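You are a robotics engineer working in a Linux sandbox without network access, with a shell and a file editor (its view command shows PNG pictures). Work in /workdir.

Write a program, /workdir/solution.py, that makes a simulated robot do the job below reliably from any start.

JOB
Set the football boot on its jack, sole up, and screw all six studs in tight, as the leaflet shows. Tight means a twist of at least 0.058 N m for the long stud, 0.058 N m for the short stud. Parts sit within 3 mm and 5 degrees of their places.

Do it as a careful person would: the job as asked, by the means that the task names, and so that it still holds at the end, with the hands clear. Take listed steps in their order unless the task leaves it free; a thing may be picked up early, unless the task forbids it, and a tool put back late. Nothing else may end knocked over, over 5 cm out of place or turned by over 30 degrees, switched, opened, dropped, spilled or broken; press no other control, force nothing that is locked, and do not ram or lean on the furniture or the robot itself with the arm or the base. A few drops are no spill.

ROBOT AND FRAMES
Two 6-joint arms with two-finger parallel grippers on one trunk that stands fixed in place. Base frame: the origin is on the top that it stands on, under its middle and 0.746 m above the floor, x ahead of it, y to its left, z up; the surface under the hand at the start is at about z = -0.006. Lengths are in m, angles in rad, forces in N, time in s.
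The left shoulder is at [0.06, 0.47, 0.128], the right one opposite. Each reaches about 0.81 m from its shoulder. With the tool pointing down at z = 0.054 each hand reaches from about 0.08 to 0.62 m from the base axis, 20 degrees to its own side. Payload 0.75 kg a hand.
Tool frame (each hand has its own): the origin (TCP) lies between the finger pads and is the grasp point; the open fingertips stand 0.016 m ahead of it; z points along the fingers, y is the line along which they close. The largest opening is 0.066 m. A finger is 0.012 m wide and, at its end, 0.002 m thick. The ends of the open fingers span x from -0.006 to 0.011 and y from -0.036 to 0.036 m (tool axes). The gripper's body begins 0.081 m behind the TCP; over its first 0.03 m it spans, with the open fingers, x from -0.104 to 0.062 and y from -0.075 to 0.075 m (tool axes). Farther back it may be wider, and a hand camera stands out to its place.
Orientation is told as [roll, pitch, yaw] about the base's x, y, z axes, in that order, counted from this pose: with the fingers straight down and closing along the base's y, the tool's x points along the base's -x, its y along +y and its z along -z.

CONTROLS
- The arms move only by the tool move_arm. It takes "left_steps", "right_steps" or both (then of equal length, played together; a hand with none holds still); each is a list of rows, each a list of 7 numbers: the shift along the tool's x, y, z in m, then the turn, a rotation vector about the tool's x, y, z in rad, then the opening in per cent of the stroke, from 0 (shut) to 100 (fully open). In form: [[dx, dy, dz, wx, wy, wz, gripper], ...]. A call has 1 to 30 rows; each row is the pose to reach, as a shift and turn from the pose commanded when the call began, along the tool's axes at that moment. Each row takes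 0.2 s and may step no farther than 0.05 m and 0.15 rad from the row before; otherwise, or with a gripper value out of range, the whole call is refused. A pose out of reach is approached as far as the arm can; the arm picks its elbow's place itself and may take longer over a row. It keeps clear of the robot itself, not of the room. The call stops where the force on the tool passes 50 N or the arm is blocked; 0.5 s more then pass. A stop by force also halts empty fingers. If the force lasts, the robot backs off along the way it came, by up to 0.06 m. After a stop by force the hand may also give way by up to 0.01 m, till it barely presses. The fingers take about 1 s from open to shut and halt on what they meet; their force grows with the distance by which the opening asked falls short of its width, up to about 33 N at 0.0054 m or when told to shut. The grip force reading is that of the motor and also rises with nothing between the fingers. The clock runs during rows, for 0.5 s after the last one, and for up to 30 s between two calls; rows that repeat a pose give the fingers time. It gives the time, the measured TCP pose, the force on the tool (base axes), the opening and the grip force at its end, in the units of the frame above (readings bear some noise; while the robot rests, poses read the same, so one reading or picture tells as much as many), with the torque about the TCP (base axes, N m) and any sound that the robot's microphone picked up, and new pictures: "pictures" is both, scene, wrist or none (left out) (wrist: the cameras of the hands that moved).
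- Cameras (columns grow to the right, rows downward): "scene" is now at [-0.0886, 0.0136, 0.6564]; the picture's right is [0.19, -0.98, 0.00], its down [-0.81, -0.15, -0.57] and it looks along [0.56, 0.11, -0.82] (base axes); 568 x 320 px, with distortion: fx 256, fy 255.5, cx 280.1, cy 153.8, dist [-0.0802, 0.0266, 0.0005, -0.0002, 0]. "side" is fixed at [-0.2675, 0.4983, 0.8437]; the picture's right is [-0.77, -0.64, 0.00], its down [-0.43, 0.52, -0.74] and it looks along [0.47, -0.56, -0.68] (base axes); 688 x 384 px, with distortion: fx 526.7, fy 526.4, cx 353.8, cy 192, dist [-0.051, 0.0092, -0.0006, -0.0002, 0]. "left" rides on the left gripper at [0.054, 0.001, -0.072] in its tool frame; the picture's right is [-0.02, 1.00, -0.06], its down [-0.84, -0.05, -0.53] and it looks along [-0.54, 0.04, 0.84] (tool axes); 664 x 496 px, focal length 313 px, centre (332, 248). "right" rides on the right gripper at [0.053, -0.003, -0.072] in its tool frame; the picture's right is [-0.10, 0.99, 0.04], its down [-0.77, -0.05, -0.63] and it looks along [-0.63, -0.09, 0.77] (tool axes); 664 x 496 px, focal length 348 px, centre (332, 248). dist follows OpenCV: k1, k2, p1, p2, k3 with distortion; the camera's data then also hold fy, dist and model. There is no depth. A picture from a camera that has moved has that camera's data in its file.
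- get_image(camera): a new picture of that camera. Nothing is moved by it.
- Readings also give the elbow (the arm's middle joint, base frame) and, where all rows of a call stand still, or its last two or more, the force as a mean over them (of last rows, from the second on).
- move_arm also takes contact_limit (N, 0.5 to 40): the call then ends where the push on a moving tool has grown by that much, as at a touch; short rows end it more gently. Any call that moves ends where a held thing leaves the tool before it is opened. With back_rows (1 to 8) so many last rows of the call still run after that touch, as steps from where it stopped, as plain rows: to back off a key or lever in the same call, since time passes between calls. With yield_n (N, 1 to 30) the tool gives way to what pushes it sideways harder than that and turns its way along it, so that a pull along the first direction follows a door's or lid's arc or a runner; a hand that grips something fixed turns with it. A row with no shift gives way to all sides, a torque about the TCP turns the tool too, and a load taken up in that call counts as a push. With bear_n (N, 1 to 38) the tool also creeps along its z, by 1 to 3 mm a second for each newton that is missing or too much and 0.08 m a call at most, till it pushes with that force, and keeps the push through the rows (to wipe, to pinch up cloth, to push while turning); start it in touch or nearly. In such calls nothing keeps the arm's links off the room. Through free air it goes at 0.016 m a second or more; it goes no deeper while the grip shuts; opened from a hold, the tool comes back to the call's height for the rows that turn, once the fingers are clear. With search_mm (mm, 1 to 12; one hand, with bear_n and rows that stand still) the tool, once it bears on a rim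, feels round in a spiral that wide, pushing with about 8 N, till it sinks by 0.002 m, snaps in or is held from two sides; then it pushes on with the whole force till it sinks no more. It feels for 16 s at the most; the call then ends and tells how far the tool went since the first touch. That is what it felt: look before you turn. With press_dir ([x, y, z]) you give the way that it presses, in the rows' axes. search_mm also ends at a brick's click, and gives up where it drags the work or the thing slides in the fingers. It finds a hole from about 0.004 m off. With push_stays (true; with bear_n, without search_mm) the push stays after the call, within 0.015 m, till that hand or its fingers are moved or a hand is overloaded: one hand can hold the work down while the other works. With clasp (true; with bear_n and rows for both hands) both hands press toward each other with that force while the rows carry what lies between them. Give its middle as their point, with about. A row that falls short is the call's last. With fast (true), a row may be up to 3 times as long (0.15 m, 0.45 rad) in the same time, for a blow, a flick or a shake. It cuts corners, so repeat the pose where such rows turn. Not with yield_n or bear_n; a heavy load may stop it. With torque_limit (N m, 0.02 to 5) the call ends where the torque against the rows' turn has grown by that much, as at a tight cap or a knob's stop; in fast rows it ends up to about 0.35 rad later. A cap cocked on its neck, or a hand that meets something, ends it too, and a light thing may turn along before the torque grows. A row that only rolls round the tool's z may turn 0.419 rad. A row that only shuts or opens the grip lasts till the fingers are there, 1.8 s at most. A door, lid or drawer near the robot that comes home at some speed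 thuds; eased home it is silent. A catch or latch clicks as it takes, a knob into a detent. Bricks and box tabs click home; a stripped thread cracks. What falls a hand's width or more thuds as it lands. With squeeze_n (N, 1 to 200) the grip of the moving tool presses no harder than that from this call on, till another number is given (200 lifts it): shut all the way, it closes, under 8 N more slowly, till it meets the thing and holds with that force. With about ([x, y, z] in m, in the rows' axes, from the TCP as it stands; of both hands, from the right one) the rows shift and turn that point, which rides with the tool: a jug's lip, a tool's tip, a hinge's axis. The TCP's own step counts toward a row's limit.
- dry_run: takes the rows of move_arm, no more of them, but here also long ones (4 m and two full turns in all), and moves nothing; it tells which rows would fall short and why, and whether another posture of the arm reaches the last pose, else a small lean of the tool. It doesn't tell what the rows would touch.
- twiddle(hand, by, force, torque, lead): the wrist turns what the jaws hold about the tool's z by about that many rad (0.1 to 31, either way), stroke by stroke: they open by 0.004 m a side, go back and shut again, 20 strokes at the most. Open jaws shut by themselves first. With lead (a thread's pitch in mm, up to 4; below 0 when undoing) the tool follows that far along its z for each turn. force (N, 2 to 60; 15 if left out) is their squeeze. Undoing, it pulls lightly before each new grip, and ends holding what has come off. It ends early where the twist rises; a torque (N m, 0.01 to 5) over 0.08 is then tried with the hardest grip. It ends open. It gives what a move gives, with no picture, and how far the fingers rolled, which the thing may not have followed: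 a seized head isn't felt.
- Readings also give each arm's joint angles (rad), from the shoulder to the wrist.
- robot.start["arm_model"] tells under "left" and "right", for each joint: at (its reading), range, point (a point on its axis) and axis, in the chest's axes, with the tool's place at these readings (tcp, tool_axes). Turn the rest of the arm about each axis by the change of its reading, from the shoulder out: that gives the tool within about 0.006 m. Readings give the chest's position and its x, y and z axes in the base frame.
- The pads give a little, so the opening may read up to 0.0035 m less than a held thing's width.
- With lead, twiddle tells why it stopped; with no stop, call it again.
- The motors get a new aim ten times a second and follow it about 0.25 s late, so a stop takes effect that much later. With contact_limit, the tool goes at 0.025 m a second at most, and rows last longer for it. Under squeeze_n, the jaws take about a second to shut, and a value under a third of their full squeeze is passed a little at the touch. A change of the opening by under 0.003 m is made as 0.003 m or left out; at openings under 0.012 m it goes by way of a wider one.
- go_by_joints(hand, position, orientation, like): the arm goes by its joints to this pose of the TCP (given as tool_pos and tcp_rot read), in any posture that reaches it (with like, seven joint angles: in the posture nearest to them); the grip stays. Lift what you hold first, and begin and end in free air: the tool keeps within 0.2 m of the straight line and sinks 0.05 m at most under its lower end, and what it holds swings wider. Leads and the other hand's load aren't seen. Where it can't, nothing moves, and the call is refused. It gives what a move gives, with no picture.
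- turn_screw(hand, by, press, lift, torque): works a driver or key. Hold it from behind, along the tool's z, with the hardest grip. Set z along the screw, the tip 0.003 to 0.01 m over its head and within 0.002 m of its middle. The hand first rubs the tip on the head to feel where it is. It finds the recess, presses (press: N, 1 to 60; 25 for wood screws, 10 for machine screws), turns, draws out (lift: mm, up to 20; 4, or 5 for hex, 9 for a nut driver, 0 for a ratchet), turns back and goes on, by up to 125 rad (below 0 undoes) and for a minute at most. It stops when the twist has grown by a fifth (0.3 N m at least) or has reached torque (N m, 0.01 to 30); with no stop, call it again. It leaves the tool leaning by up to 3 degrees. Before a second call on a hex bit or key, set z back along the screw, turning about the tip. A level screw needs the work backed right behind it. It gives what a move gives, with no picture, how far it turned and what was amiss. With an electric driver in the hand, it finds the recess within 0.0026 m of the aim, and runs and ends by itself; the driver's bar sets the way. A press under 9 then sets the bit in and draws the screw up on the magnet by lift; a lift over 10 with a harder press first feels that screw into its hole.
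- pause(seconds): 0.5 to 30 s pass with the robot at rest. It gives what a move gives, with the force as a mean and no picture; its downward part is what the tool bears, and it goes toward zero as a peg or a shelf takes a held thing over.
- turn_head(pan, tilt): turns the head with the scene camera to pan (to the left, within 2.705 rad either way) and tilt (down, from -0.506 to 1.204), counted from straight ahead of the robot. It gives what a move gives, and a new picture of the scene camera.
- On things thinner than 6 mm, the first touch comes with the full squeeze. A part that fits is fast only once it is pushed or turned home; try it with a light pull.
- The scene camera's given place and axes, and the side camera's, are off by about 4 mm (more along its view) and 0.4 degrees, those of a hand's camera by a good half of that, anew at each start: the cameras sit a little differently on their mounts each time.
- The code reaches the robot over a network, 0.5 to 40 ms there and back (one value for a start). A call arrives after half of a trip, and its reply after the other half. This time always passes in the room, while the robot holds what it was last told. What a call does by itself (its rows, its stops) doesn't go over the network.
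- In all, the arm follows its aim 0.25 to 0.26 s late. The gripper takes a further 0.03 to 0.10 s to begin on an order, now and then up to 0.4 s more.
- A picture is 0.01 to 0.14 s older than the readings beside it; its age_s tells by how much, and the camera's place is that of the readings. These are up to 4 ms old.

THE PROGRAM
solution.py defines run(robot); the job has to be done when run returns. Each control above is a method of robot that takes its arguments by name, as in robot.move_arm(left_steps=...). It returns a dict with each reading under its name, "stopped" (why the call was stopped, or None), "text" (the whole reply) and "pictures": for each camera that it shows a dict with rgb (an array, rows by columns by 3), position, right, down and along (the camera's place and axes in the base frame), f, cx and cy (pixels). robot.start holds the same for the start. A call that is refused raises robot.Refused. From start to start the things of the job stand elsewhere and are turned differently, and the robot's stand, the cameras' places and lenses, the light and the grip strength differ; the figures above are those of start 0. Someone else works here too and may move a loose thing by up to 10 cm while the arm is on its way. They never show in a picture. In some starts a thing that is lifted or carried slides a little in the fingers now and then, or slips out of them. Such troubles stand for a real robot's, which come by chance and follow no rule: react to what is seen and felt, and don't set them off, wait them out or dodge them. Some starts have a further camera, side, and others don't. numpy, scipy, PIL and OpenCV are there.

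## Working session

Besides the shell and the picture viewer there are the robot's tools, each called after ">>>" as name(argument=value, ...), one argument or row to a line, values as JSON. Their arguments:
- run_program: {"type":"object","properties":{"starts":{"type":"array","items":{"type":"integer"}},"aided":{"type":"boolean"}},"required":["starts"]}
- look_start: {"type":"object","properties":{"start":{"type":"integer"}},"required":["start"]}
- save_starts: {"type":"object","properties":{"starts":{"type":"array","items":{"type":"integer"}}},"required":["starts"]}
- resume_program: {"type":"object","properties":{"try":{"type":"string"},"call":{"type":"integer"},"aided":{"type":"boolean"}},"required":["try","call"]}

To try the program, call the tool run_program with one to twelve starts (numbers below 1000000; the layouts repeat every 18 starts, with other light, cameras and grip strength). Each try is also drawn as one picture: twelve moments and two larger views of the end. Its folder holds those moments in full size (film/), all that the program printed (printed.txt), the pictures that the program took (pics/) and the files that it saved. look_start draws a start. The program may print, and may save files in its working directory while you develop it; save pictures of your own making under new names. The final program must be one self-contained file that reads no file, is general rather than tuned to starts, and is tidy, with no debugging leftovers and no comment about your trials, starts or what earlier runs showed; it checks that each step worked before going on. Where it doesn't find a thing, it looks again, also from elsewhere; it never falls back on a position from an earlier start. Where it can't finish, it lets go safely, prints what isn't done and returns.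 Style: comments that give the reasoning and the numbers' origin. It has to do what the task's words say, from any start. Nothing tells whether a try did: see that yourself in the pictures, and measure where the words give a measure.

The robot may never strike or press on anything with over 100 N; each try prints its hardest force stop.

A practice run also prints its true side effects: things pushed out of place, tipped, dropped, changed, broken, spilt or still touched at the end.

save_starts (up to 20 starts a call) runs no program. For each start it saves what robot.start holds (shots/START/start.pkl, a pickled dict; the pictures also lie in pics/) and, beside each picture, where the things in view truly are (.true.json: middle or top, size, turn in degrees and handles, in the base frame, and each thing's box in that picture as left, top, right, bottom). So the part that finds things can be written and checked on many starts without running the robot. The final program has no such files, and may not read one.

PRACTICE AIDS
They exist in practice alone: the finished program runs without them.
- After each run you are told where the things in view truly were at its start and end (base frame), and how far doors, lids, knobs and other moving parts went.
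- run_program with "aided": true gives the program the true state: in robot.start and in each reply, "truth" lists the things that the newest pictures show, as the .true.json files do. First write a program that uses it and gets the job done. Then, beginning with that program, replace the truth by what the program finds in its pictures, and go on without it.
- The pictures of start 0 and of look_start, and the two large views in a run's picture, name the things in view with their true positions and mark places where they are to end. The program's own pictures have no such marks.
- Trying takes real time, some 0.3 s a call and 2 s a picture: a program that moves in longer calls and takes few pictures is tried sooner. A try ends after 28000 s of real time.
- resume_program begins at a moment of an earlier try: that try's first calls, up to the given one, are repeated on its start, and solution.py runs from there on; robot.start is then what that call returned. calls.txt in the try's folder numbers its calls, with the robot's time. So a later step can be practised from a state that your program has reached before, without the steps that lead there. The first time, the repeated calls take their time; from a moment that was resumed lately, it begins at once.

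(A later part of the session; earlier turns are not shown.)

View /workdir/dev/v.png

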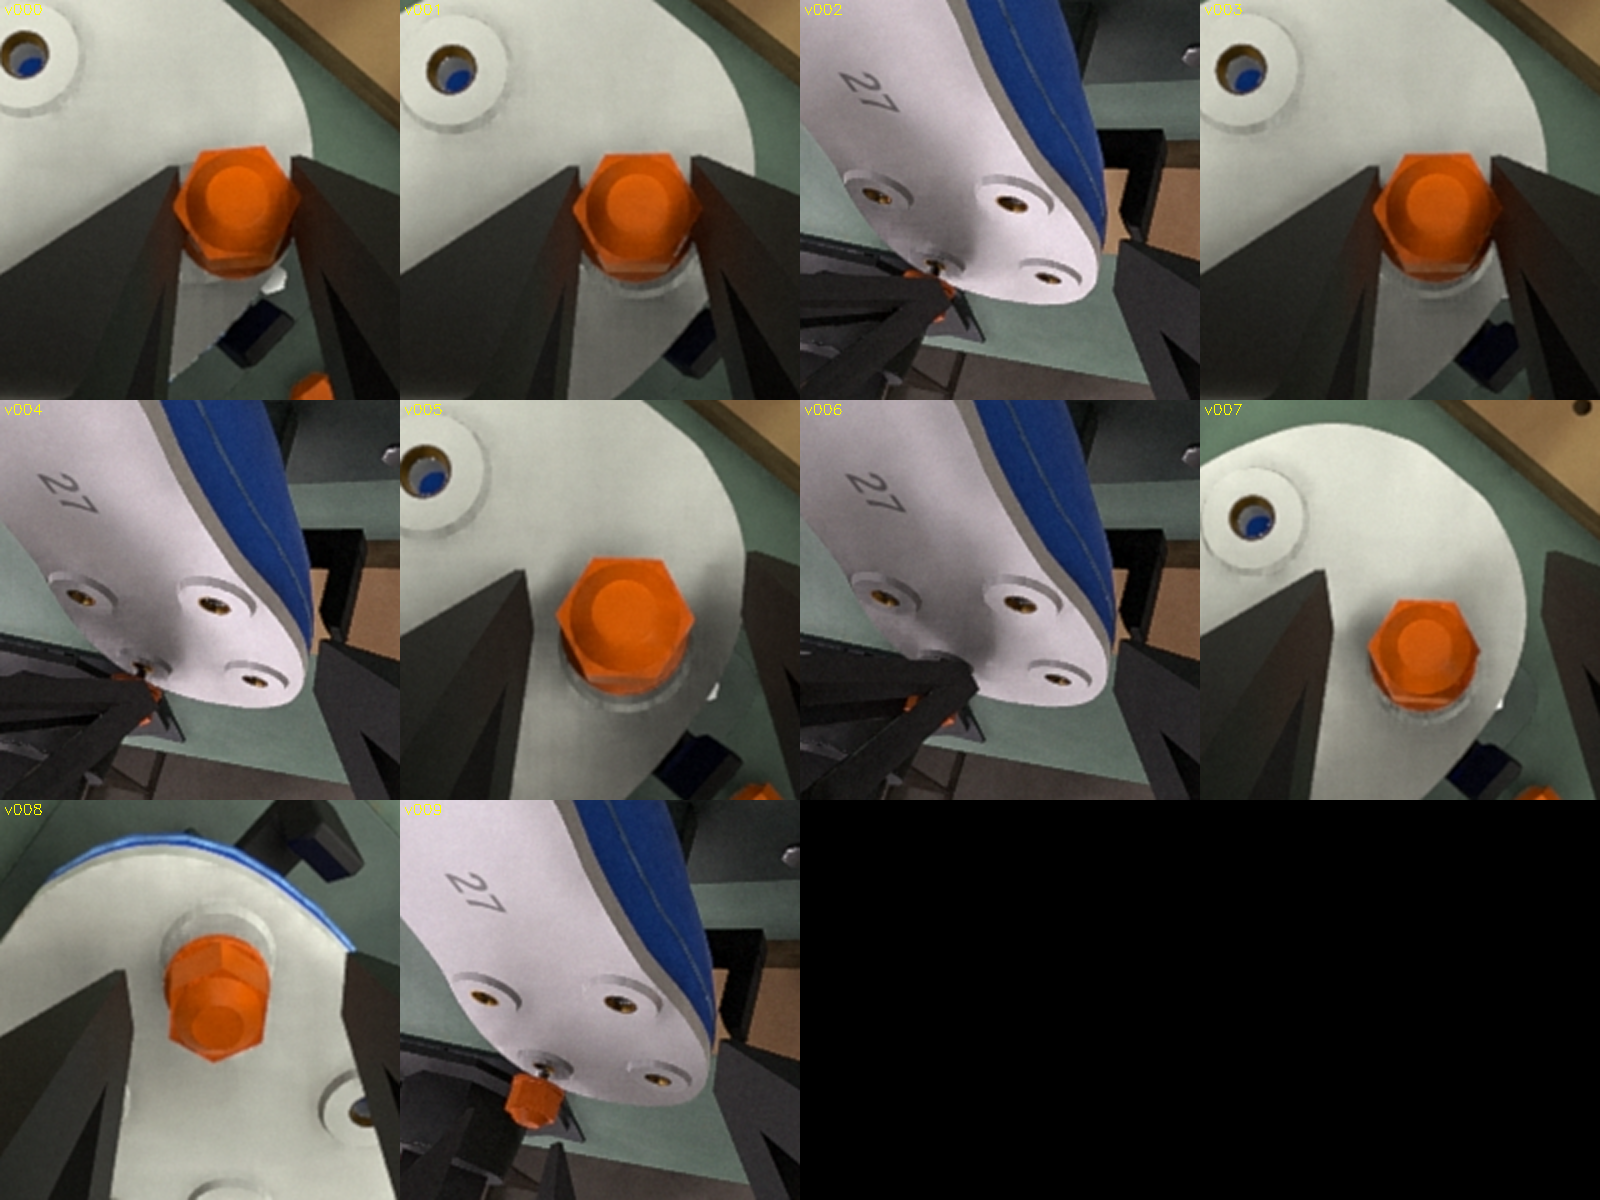

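```bash
cd /workdir && ls -la . src dev runs && wc -l src/*.py
```

```text
.:
total 188
drwxr-xr-x  9 agent agent  4096 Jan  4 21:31 .
drwxr-xr-x 22 root  root   4096 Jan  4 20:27 ..
drwxr-xr-x  2 agent agent  4096 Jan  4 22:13 __pycache__
-rwxr-xr-x  1 agent agent   118 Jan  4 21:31 build.sh
drwxr-xr-x  3 agent agent  4096 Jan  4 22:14 dev
drwxr-xr-x  2 agent agent  4096 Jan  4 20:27 pics
drwxr-xr-x 18 agent agent  4096 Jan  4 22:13 runs
drwxr-xr-x 20 agent agent  4096 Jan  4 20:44 shots
-rw-r--r--  1 agent agent 65864 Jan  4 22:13 sol.py
-rw-r--r--  1 agent agent 70884 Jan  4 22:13 solution.py
drwxr-xr-x  2 agent agent  4096 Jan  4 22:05 src
drwxr-xr-x  3 agent agent  4096 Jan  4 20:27 start0

dev:
total 11648
drwxr-xr-x 3 agent agent    4096 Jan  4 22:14 .
drwxr-xr-x 9 agent agent    4096 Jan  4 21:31 ..
drwxr-xr-x 2 agent agent    4096 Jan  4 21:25 __pycache__
-rw-r--r-- 1 agent agent    1488 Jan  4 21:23 cal0.pkl
-rw-r--r-- 1 agent agent    2998 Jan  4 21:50 dbg.py
-rw-r--r-- 1 agent agent    1265 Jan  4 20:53 e1.py
-rw-r--r-- 1 agent agent    2326 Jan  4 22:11 e10.py
-rw-r--r-- 1 agent agent    2022 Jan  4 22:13 e11.py
-rw-r--r-- 1 agent agent    1317 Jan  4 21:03 e2.py
-rw-r--r-- 1 agent agent    2233 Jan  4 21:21 e3.py
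-rw-r--r-- 1 agent agent    2068 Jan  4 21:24 e4.py
-rw-r--r-- 1 agent agent     477 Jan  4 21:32 e5.py
-rw-r--r-- 1 agent agent    2591 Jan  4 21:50 e6.py
-rw-r--r-- 1 agent agent     521 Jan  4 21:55 e7.py
-rw-r--r-- 1 agent agent    1557 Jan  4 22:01 e8.py
-rw-r--r-- 1 agent agent    1284 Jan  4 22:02 e9.py
-rw-r--r-- 1 agent agent     419 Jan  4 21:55 ed.py
-rw-r--r-- 1 agent agent     836 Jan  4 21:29 f2.py
-rw-r--r-- 1 agent agent    4143 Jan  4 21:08 fit1.py
-rw-r--r-- 1 agent agent    1712 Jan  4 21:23 g1.py
-rw-r--r-- 1 agent agent     991 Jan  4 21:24 g2.py
-rw-r--r-- 1 agent agent    2239 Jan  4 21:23 geo.py
-rw-r--r-- 1 agent agent    2727 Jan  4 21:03 lib0.py
-rw-r--r-- 1 agent agent    2087 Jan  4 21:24 lib1.py
-rwxr-xr-x 1 agent agent     771 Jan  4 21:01 m.py
-rw-r--r-- 1 agent agent    1036 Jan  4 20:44 mont.py
-rw-r--r-- 1 agent agent    2887 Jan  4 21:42 off.py
-rw-r--r-- 1 agent agent    1573 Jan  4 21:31 s1.py
-rw-r--r-- 1 agent agent 2950756 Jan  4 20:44 scene0.png
-rw-r--r-- 1 agent agent 3049383 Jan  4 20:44 scene1.png
-rw-r--r-- 1 agent agent 2781874 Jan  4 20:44 scene2.png
-rw-r--r-- 1 agent agent    1906 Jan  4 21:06 sfm.py
-rw-r--r-- 1 agent agent    1627 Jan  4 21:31 t1.py
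-rw-r--r-- 1 agent agent 1831873 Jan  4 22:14 v.png
-rw-r--r-- 1 agent agent 1172737 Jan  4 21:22 v2.png

runs:
total 72
drwxr-xr-x 18 agent agent 4096 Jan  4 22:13 .
drwxr-xr-x  9 agent agent 4096 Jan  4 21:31 ..
drwxr-xr-x  4 agent agent 4096 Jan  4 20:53 002_start0
drwxr-xr-x  4 agent agent 4096 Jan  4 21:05 003_start0
drwxr-xr-x  4 agent agent 4096 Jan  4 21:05 003_start18
drwxr-xr-x  4 agent agent 4096 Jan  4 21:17 004_start0
drwxr-xr-x  4 agent agent 4096 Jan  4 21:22 005_start0
drwxr-xr-x  4 agent agent 4096 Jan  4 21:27 006_start0
drwxr-xr-x  4 agent agent 4096 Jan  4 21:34 007_start0
drwxr-xr-x  4 agent agent 4096 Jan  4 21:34 007_start3
drwxr-xr-x  4 agent agent 4096 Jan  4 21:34 007_start5
drwxr-xr-x  4 agent agent 4096 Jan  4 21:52 008_start0
drwxr-xr-x  4 agent agent 4096 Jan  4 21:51 008_start3
drwxr-xr-x  4 agent agent 4096 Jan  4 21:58 009_start0
drwxr-xr-x  4 agent agent 4096 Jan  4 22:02 010_start0
drwxr-xr-x  4 agent agent 4096 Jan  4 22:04 011_start0
drwxr-xr-x  4 agent agent 4096 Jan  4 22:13 012_start0
drwxr-xr-x  4 agent agent 4096 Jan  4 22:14 013_start0

src:
total 96
drwxr-xr-x 2 agent agent  4096 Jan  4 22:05 .
drwxr-xr-x 9 agent agent  4096 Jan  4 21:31 ..
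-rw-r--r-- 1 agent agent   494 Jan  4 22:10 00_head.py
-rw-r--r-- 1 agent agent  8626 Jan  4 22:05 10_geometry.py
-rw-r--r-- 1 agent agent 10271 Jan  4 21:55 20_arm.py
-rw-r--r-- 1 agent agent  8977 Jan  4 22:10 30_view.py
-rw-r--r-- 1 agent agent 13440 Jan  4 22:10 40_bench.py
-rw-r--r-- 1 agent agent  9062 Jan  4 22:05 50_boot.py
-rw-r--r-- 1 agent agent  8468 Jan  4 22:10 60_studs.py
-rw-r--r-- 1 agent agent  6526 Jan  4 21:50 70_job.py
   23 src/00_head.py
  220 src/10_geometry.py
  209 src/20_arm.py
  193 src/30_view.py
  254 src/40_bench.py
  178 src/50_boot.py
  166 src/60_studs.py
  137 src/70_job.py
 1380 total
```

```bash
cd /workdir && cat src/00_head.py src/10_geometry.py src/20_arm.py
```

```text
"""Set the football boot on its jack, sole up, and screw its six studs in tight."""

import functools
import itertools
import math

import cv2
import numpy as np
from scipy import ndimage
from scipy.linalg import block_diag
from scipy.optimize import least_squares
from scipy.spatial.transform import Rotation

MM = 0.001
UP = np.array([0.0, 0.0, 1.0])
LEVEL = np.eye(3)[:2]
RANDOM = np.random.default_rng(0)


class Trouble(Exception):
    """A step did not work; the message says which."""


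# ---------------------------------------------------------------- geometry
# A pose is a 4 x 4 matrix that takes a thing's own frame into the base frame.

def unit(v):
    v = np.asarray(v, float)
    return v / np.maximum(np.linalg.norm(v, axis=-1, keepdims=True), 1e-12)


def length(v):
    return float(np.linalg.norm(v))


def rot_y(angle):
    c, s = math.cos(angle), math.sin(angle)
    return np.array([[c, 0, s], [0, 1, 0], [-s, 0, c]])


def rot_z(angle):
    c, s = math.cos(angle), math.sin(angle)
    return np.array([[c, -s, 0], [s, c, 0], [0, 0, 1]])


def turn(vector):
    return Rotation.from_rotvec(vector).as_matrix()


def turn_of(matrix):
    return Rotation.from_matrix(matrix[:3, :3]).as_rotvec()


def pose(axes=np.eye(3), at=(0, 0, 0)):
    matrix = np.eye(4)
    matrix[:3, :3], matrix[:3, 3] = axes, at
    return matrix


def shift(by):
    return pose(at=by)


def inverse(matrix):
    return pose(matrix[:3, :3].T, -matrix[:3, :3].T @ matrix[:3, 3])


def carry(matrix, points):
    """Points of a thing's own frame, in the frame that its pose is given in."""
    return np.asarray(points) @ matrix[:3, :3].T + matrix[:3, 3]


def axes_from(z, x):
    """Axes with this z, and with x as near to the given one as can be."""
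    z = unit(z)
    y = unit(np.cross(z, x))
    return np.column_stack([np.cross(y, z), y, z])


def heading(vector):
    return math.atan2(vector[1], vector[0])


def angle_between(a, b):
    return math.acos(np.clip(unit(a) @ unit(b), -1, 1))


def between(a, b, part):
    axes = a[:3, :3] @ turn(part * turn_of(inverse(a) @ b))
    return pose(axes, a[:3, 3] + part * (b[:3, 3] - a[:3, 3]))


def straight(a, b, step, turn_step=0.12):
    """Poses on the straight way from a to b, a itself left out."""
    way = inverse(a) @ b
    count = max(1, math.ceil(max(length(way[:3, 3]) / step, length(turn_of(way)) / turn_step)))
    return [between(a, b, k / count) for k in range(1, count + 1)]


def varied(matrix, changes):
    """One pose for each row of changes: a shift and a turn, in the pose's own axes."""
    steps = np.tile(np.eye(4), (len(changes), 1, 1))
    steps[:, :3, 3], steps[:, :3, :3] = changes[:, :3], turn(changes[:, 3:6])
    return matrix @ steps


def grid(*axes):
    return np.stack(np.meshgrid(*axes, indexing="ij"), -1)


def climb(score, start, spread, rounds=8, count=120):
    """Maximise a score of many rows of numbers at once, by sampling round the best ones."""
    best, spread = np.array(start, float), np.array(spread, float)
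    middle, top = best, -np.inf
    for _ in range(rounds):
        trials = middle + spread * RANDOM.standard_normal((count, len(best)))
        trials[0], trials[1] = best, middle
        values = score(trials)
        elite = trials[np.argsort(-values)[:max(5, count // 12)]]
        best, middle, top = elite[0], elite.mean(0), values.max()
        spread = 0.35 * spread + 0.65 * elite.std(0)
    return best, float(top)


# -------------------------------------------------------------- kinematics
# Links and ranges are those of robot.start["arm_model"]. The six angles are waist, shoulder,
# elbow, forearm roll, wrist bend and wrist roll, counted as the right arm counts them.

SHOULDER = {"left": np.array([0.06, 0.47, 0.128]), "right": np.array([0.06, -0.47, 0.128])}
UPPER_ARM, CRANK, FOREARM, HAND = 0.3059, 0.196, 0.3, 0.1998
# Inside the true ranges, and off the stretched elbow and wrist, where the arm is ill to steer.
LOWEST = np.array([-2.9, -1.6, 0.5, -2.85, 0.3, -2.85])
HIGHEST = np.array([2.9, 1.15, 3.0, 2.85, 2.08, 2.85])
OPEN = 0.066


def chain(side, q):
    """The elbow, the wrist and the tool's pose at these joint angles."""
    waist = rot_z(q[0])
    elbow = SHOULDER[side] + UPPER_ARM * (waist @ rot_y(q[1] + CRANK))[:, 2]
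    forearm = waist @ rot_y(q[1] + q[2])
    wrist = elbow + FOREARM * forearm[:, 2]
    tool = forearm @ rot_z(q[3]) @ rot_y(q[4]) @ rot_z(q[5])
    return elbow, wrist, pose(tool, wrist + HAND * tool[:, 2])


def tool_pose(side, q):
    return chain(side, q)[2]


def joints_for(side, tool):
    """The joint angles for a tool pose, elbow up; out of reach, the elbow comes out straight."""
    wrist = tool[:3, 3] - HAND * tool[:3, 2] - SHOULDER[side]
    cosine = (wrist @ wrist - UPPER_ARM ** 2 - FOREARM ** 2) / (2 * UPPER_ARM * FOREARM)
    bend = math.acos(min(1, max(-1, cosine)))
    lean = (math.atan2(math.hypot(wrist[0], wrist[1]), wrist[2])
            - math.atan2(FOREARM * math.sin(bend), UPPER_ARM + FOREARM * math.cos(bend)))
    rest = (rot_z(heading(wrist)) @ rot_y(lean + bend)).T @ tool[:3, :3]
    return np.array([heading(wrist), lean - CRANK, bend + CRANK, heading(rest[:, 2]),
                     math.acos(min(1, max(-1, rest[2, 2]))), math.atan2(rest[2, 1], -rest[2, 0])])


def in_range(q):
    return bool(np.all(q >= LOWEST) and np.all(q <= HIGHEST))


def awkwardness(q):
    """0 for an easy posture; grows by 1 for each joint that is at the end of its range."""
    room = np.minimum(q - LOWEST, HIGHEST - q)
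    return float(np.sum(np.clip(1 - room / 0.5, 0, None) ** 2) + 0.05 * q[3] ** 2)


# --------------------------------------------------------------- obstacles

def box(frame, low, high, rounding=0.0):
    """A solid between two corners in a frame, its upright edges rounded by this radius."""
    low, high = np.array(low, float), np.array(high, float)
    return frame @ shift((low + high) / 2), (high - low) / 2, rounding


def rod(a, b, radius):
    frame = pose(axes_from(np.subtract(b, a), [0.3, 1, 0.1]), a)
    return box(frame, [-radius, -radius, 0], [radius, radius, length(np.subtract(b, a))], radius)


class Solids:
    """Boxes, packed so that many points are tested against all of them at once."""

    def __init__(self, boxes):
        backs = np.array([inverse(frame) for frame, _, _ in boxes])
        self.axes, self.offsets = backs[:, :3, :3], backs[:, :3, 3:]
        self.halves = np.array([half for _, half, _ in boxes])[:, :, None]
        self.roundings = np.array([rounding for _, _, rounding in boxes])[:, None]

    def local(self, points):
        return self.axes @ np.reshape(points, (-1, 3)).T + self.offsets

    def distance(self, points):
        """From each point to the nearest solid; negative inside one."""
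        x, y, z = (np.abs(self.local(points)) - self.halves).transpose(1, 0, 2)
        x, y = x + self.roundings, y + self.roundings
        flat = np.where((x > 0) & (y > 0), np.sqrt(x * x + y * y), np.maximum(x, y))
        flat -= self.roundings
        out = np.where((flat > 0) & (z > 0), np.sqrt(flat * flat + z * z), np.maximum(flat, z))
        return out.min(0)

    def hide(self, eye, points):
        """Which points have a solid between them and the eye."""
        start = self.local(eye)
        way = self.local(points) - start + 1e-12
        first, second = (-self.halves - start) / way, (self.halves - start) / way
        enter, leave = np.minimum(first, second).max(1), np.maximum(first, second).min(1)
        return ((enter < leave) & (enter < 1) & (leave > 0)).any(0)


def finger_points(opening, sign):
    """Points on one finger in the tool frame: a wedge, as measured in pictures of the hand."""
    points = []
    for z in (16, 12, 8, 3, -3, -10, -18, -27, -37, -48, -60):
        low, high = -2 - 0.36 * (16 - z), 7.7 + 0.27 * (16 - z)
        outside = np.interp(z, [-60, -40, 0, 16], [29, 24, 7.8, 2.3])
        across = np.linspace(low, high, 3 + int((high - low) / 13))
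        points += [(x, y, z) for x in across for y in (0.1 * min(16 - z, 40), outside)]
    return (np.array(points) * MM + [0, opening / 2, 0]) * [1, sign, 1]


def hand_balls(opening):
    """The hand as rows of x, y, z and radius in the tool frame."""
    fingers = np.vstack([finger_points(opening, 1), finger_points(opening, -1)])
    body = [(x, y, -98, 20) for x in (-18, 18) for y in (-60, -30, 0, 30, 60)]     # the rail
    body += [(52, 0, -76, 11), (45, 0, -92, 13)]                                   # the camera
    body += [(x, y, z, 20) for x, z in ((-50, -112), (-70, -100), (-86, -104), (-86, -130), (-50, -140))
             for y in (-7, 7)]                                                     # the bracket
    body += [(0, 0, z, 40) for z in (-135, -165, -200)]                            # the motors
    # The farther from the tip, the coarser the points lie, so they get some thickness there.
    return np.vstack([np.column_stack([fingers, 0.06 * (0.016 - fingers[:, 2])]),
                      np.array(body) * MM])


def moved_balls(frame, balls):
    return np.column_stack([carry(frame, balls[:, :3]), balls[:, 3]])


# -------------------------------------------------------------------- arms

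# How far each joint's command must lead it before it moves (rad), from slow to-and-fro steps.
FRICTION = np.array([3.5, 10.5, 6.5, 2.5, 1.5, 6.0]) * 0.001
NO_LOAD = np.zeros((0, 4))


class Arm:
    """One arm, steered by where its tool truly is.

    The joints read wrong by constant offsets, and the two long links bend a little with
    reach; `errors` holds these (6 + 2 numbers) and the camera's error on its bracket (6).
    A command must also lead the reading by the joint's sag and friction.
    """

    def __init__(self, robot, side, obstacles):
        self.robot, self.side, self.obstacles = robot, side, obstacles
        self.errors = np.zeros(14)
        self.opening = OPEN
        self.load = NO_LOAD       # balls round what is held, in the tool frame
        self.margin = 0.03        # kept free on the way; less once the errors are known
        self.read(robot.start)
        self.forget_command()

    def read(self, reply):
        self.reply = reply
        axes = Rotation.from_euler("xyz", reply[self.side + "_tcp_rot"]).as_matrix()
        self.as_read = pose(axes @ np.diag([-1, 1, -1]), reply[self.side + "_tool_pos"])
        self.q_read = joints_for(self.side, self.as_read)
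        self.width = reply[self.side + "_width"]

    def forget_command(self):
        """The robot has moved its command by itself: count on from where the arm is."""
        self.command, self.sag = self.q_read.copy(), np.zeros(6)

    @staticmethod
    def joint_error(q, errors):
        outer = FOREARM * math.sin(q[1] + q[2])
        reach = UPPER_ARM * math.sin(q[1] + CRANK) + outer
        return errors[:6] + [0, errors[6] * (reach - 0.4), errors[7] * (outer - 0.28), 0, 0, 0]

    @property
    def q(self):
        return self.q_read + self.joint_error(self.q_read, self.errors)

    @property
    def tool(self):
        return tool_pose(self.side, self.q)

    def send(self, commands, **options):
        """Play joint commands as rows; gives the reason if the robot stopped them."""
        for first in range(0, len(commands), 30):
            part = commands[first:first + 30]
            back = inverse(tool_pose(self.side, self.command))
            ways = [back @ tool_pose(self.side, q) for q in part]
            grip = min(100.0, 100 * self.opening / OPEN)
            rows = [[*map(float, way[:3, 3]), *map(float, turn_of(way)), grip] for way in ways]
            self.read(self.robot.move_arm(**{self.side + "_steps": rows}, **options))
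            self.command = part[-1]
            if self.reply["stopped"] or "bear_n" in options:
                self.forget_command()
                return self.reply["stopped"]
        return None

    def follow(self, path, free=True, **options):
        """Go through these true joint angles. In free air, the lag that is left tells the sag."""
        before = last = self.q_read
        lead = np.clip(self.command - self.q_read - self.sag, -FRICTION, FRICTION)
        commands = []
        for q in path:
            wanted = q - self.joint_error(q - self.errors[:6], self.errors)
            # Steps of 3 mrad and more take up all the friction; smaller ones only a share.
            lead = np.clip(lead + (wanted - last) * FRICTION / 0.0015, -FRICTION, FRICTION)
            commands.append(wanted + self.sag + lead)
            last = wanted
        stopped = self.send(commands + commands[-1:], **options)
        if free and not stopped:
            lead, moved = self.command - self.q_read - self.sag, self.q_read - before
            expected = np.where(np.abs(moved) > 0.002, self.command - last - self.sag,
                                np.clip(lead, -FRICTION, FRICTION))
            self.sag += 0.8 * (lead - expected)
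        return stopped

    def line(self, goal, step=0.015, **options):
        path = [joints_for(self.side, tool) for tool in straight(self.tool, goal, step)]
        if np.abs(np.diff([self.q] + path, axis=0)).max() > 0.5:
            raise Trouble(f"the {self.side} arm cannot go straight from here")
        return self.follow(path, **options)

    def settle(self, goal, point=(0, 0, 0), within=1.0 * MM, along=1.5 * MM, tries=5):
        """Bring a point of the tool frame to where the goal pose has it; gives the miss.

        The wrist has far less friction than shoulder and elbow, so it alone makes the last
        corrections across the tool, at the price of a fraction of a degree.
        """
        target = carry(goal, point)
        for _ in range(tries):
            tool = self.tool
            miss = tool[:3, :3].T @ (target - carry(tool, point))
            if abs(miss[2]) > along or length(turn_of(inverse(tool) @ goal)) > 0.03:
                self.line(goal)
            elif length(miss[:2]) > within:
                self.swing(miss, point)
            else:
                break
        return target - carry(self.tool, point)

    def swing(self, by, point, **options):
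        """Move a point across the tool (tool axes) by turning the hand about the wrist."""
        swing = turn(np.array([-by[1], by[0], 0]) / (HAND + point[2]))
        goal = self.tool @ pose(swing, -HAND * UP) @ shift(HAND * UP)
        return self.follow([joints_for(self.side, goal)], **options)

    def grip(self, opening, **options):
        self.opening = opening
        self.send([self.command] * 2, **options)
        return self.width

    def clearance(self, q, solids, balls):
        """The least gap between the solids and this arm with these balls on its tool."""
        elbow, wrist, tool = chain(self.side, q)
        links = np.vstack([np.linspace(elbow, wrist, 7), (elbow + SHOULDER[self.side]) / 2])
        gaps = solids.distance(np.vstack([carry(tool, balls[:, :3]), links]))
        return float(np.min(gaps - np.r_[balls[:, 3], [0.045] * len(links)]))

    def surroundings(self):
        return Solids(self.obstacles(self)), np.vstack([hand_balls(self.opening), self.load])

    def solids(self, q):
        """This arm and its load as an obstacle to the other."""
        elbow, wrist, tool = chain(self.side, q)
        half, load = self.width / 2, self.load[:, :3]
        return [rod(SHOULDER[self.side], elbow, 0.05), rod(elbow, wrist, 0.045),
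                box(tool, load.min(0, initial=0), load.max(0, initial=0)),
                box(tool, [-0.04, -0.04, -0.24], [0.04, 0.04, -0.08], 0.02),
                box(tool, [-0.106, -0.03, -0.16], [0.065, 0.03, -0.06]),
                box(tool, [-0.036, -0.077, -0.12], [0.036, 0.077, -0.06]),
                box(tool, [-0.024, -half - 0.03, -0.06], [0.033, half + 0.03, -0.02]),
                box(tool, [-0.012, -half - 0.015, -0.02], [0.021, half + 0.015, 0.016])]

    def route(self, goal):
        """Joint-space corners of a clear way to the goal, or None."""
        solids, balls = self.surroundings()
        start = self.q
        ends = [(q, self.clearance(q, solids, balls) - MM) for q in (start, goal)]

        def clear(q):
            # Next to an end that is itself tight, the way need only open out gradually.
            needed = min(self.margin, *(gap + 0.03 * np.abs(q - end).max() for end, gap in ends))
            return self.clearance(q, solids, balls) >= needed

        def open_way(a, b):
            count = math.ceil(span(a, b) / 0.015) + 1
            return all(clear(a + (b - a) * part)
                       for part in RANDOM.permutation(np.linspace(0, 1, count)))

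        def span(a, b):
            # About the farthest that any part of the arm goes: each joint's lever, in m.
            return float(np.abs(b - a) @ [0.5, 0.5, 0.4, 0.2, 0.2, 0.11])

        if open_way(start, goal):
            return [start, goal]
        trees = [[[start]], [[goal]]]
        for attempt in range(600):
            own, other = trees[attempt % 2], trees[1 - attempt % 2]
            wide = min(1.0, 0.15 + attempt / 200)
            q = start + (goal - start) * RANDOM.uniform(-0.1, 1.1)
            q += wide * RANDOM.standard_normal(6) * [0.5, 0.3, 0.4, 0.7, 0.5, 0.9]
            q[1:3] -= RANDOM.uniform(0, 0.25, 2)        # there is more room higher up
            q = np.clip(q, LOWEST, HIGHEST)
            branch = min(own, key=lambda path: span(path[-1], q))
            if not (clear(q) and open_way(branch[-1], q)):
                continue
            own.append(branch + [q])
            for facing in sorted(other, key=lambda path: span(path[-1], q))[:3]:
                if open_way(q, facing[-1]):
                    corners = own[-1] + facing[::-1]
                    return corners[::-1] if attempt % 2 else corners
        return None

    def travel(self, goal, pace=1.0):
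        """Go to a tool pose by a clear way."""
        q = joints_for(self.side, goal)
        corners = self.route(q) if length(tool_pose(self.side, q) - goal) < MM else None
        if corners is None:
            raise Trouble(f"the {self.side} arm finds no clear way")
        path = []
        for a, b in zip(corners, corners[1:]):
            fine = np.linspace(a, b, 201)
            tools = np.array([tool_pose(self.side, q) for q in fine])
            # Rows needed for each fine step, with room under the limits of 0.05 m and 0.15 rad.
            steps = np.diff(tools, axis=0)
            rows = np.maximum(np.linalg.norm(steps[:, :3, 3], axis=1) / 0.034,
                              np.linalg.norm(steps[:, :3, :3], axis=(1, 2)) / 2 ** 0.5 / 0.115)
            rows = np.r_[0, np.cumsum(np.maximum(rows, np.abs(b - a).max() / 200 / 0.25))] / pace
            marks = np.linspace(0, rows[-1], math.ceil(rows[-1]) + 1)
            marks = np.r_[0.3 * marks[1:2], marks[1:]]      # a short first row takes up friction
            path += [a + (b - a) * part for part in np.interp(marks, rows, np.linspace(0, 1, 201))]
        stopped = self.follow(path) if path else None
        if stopped:
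            raise Trouble(f"the {self.side} arm was stopped on its way: {stopped}")

    def park(self):
        """Out to its own side, where it hides nothing and is in nobody's way."""
        place = SHOULDER[self.side] + [0.24, 0, 0.14]
        if length(self.tool[:3, 3] - place) > 0.04:
            self.travel(pose(np.diag([-1.0, 1, -1]), place))
```

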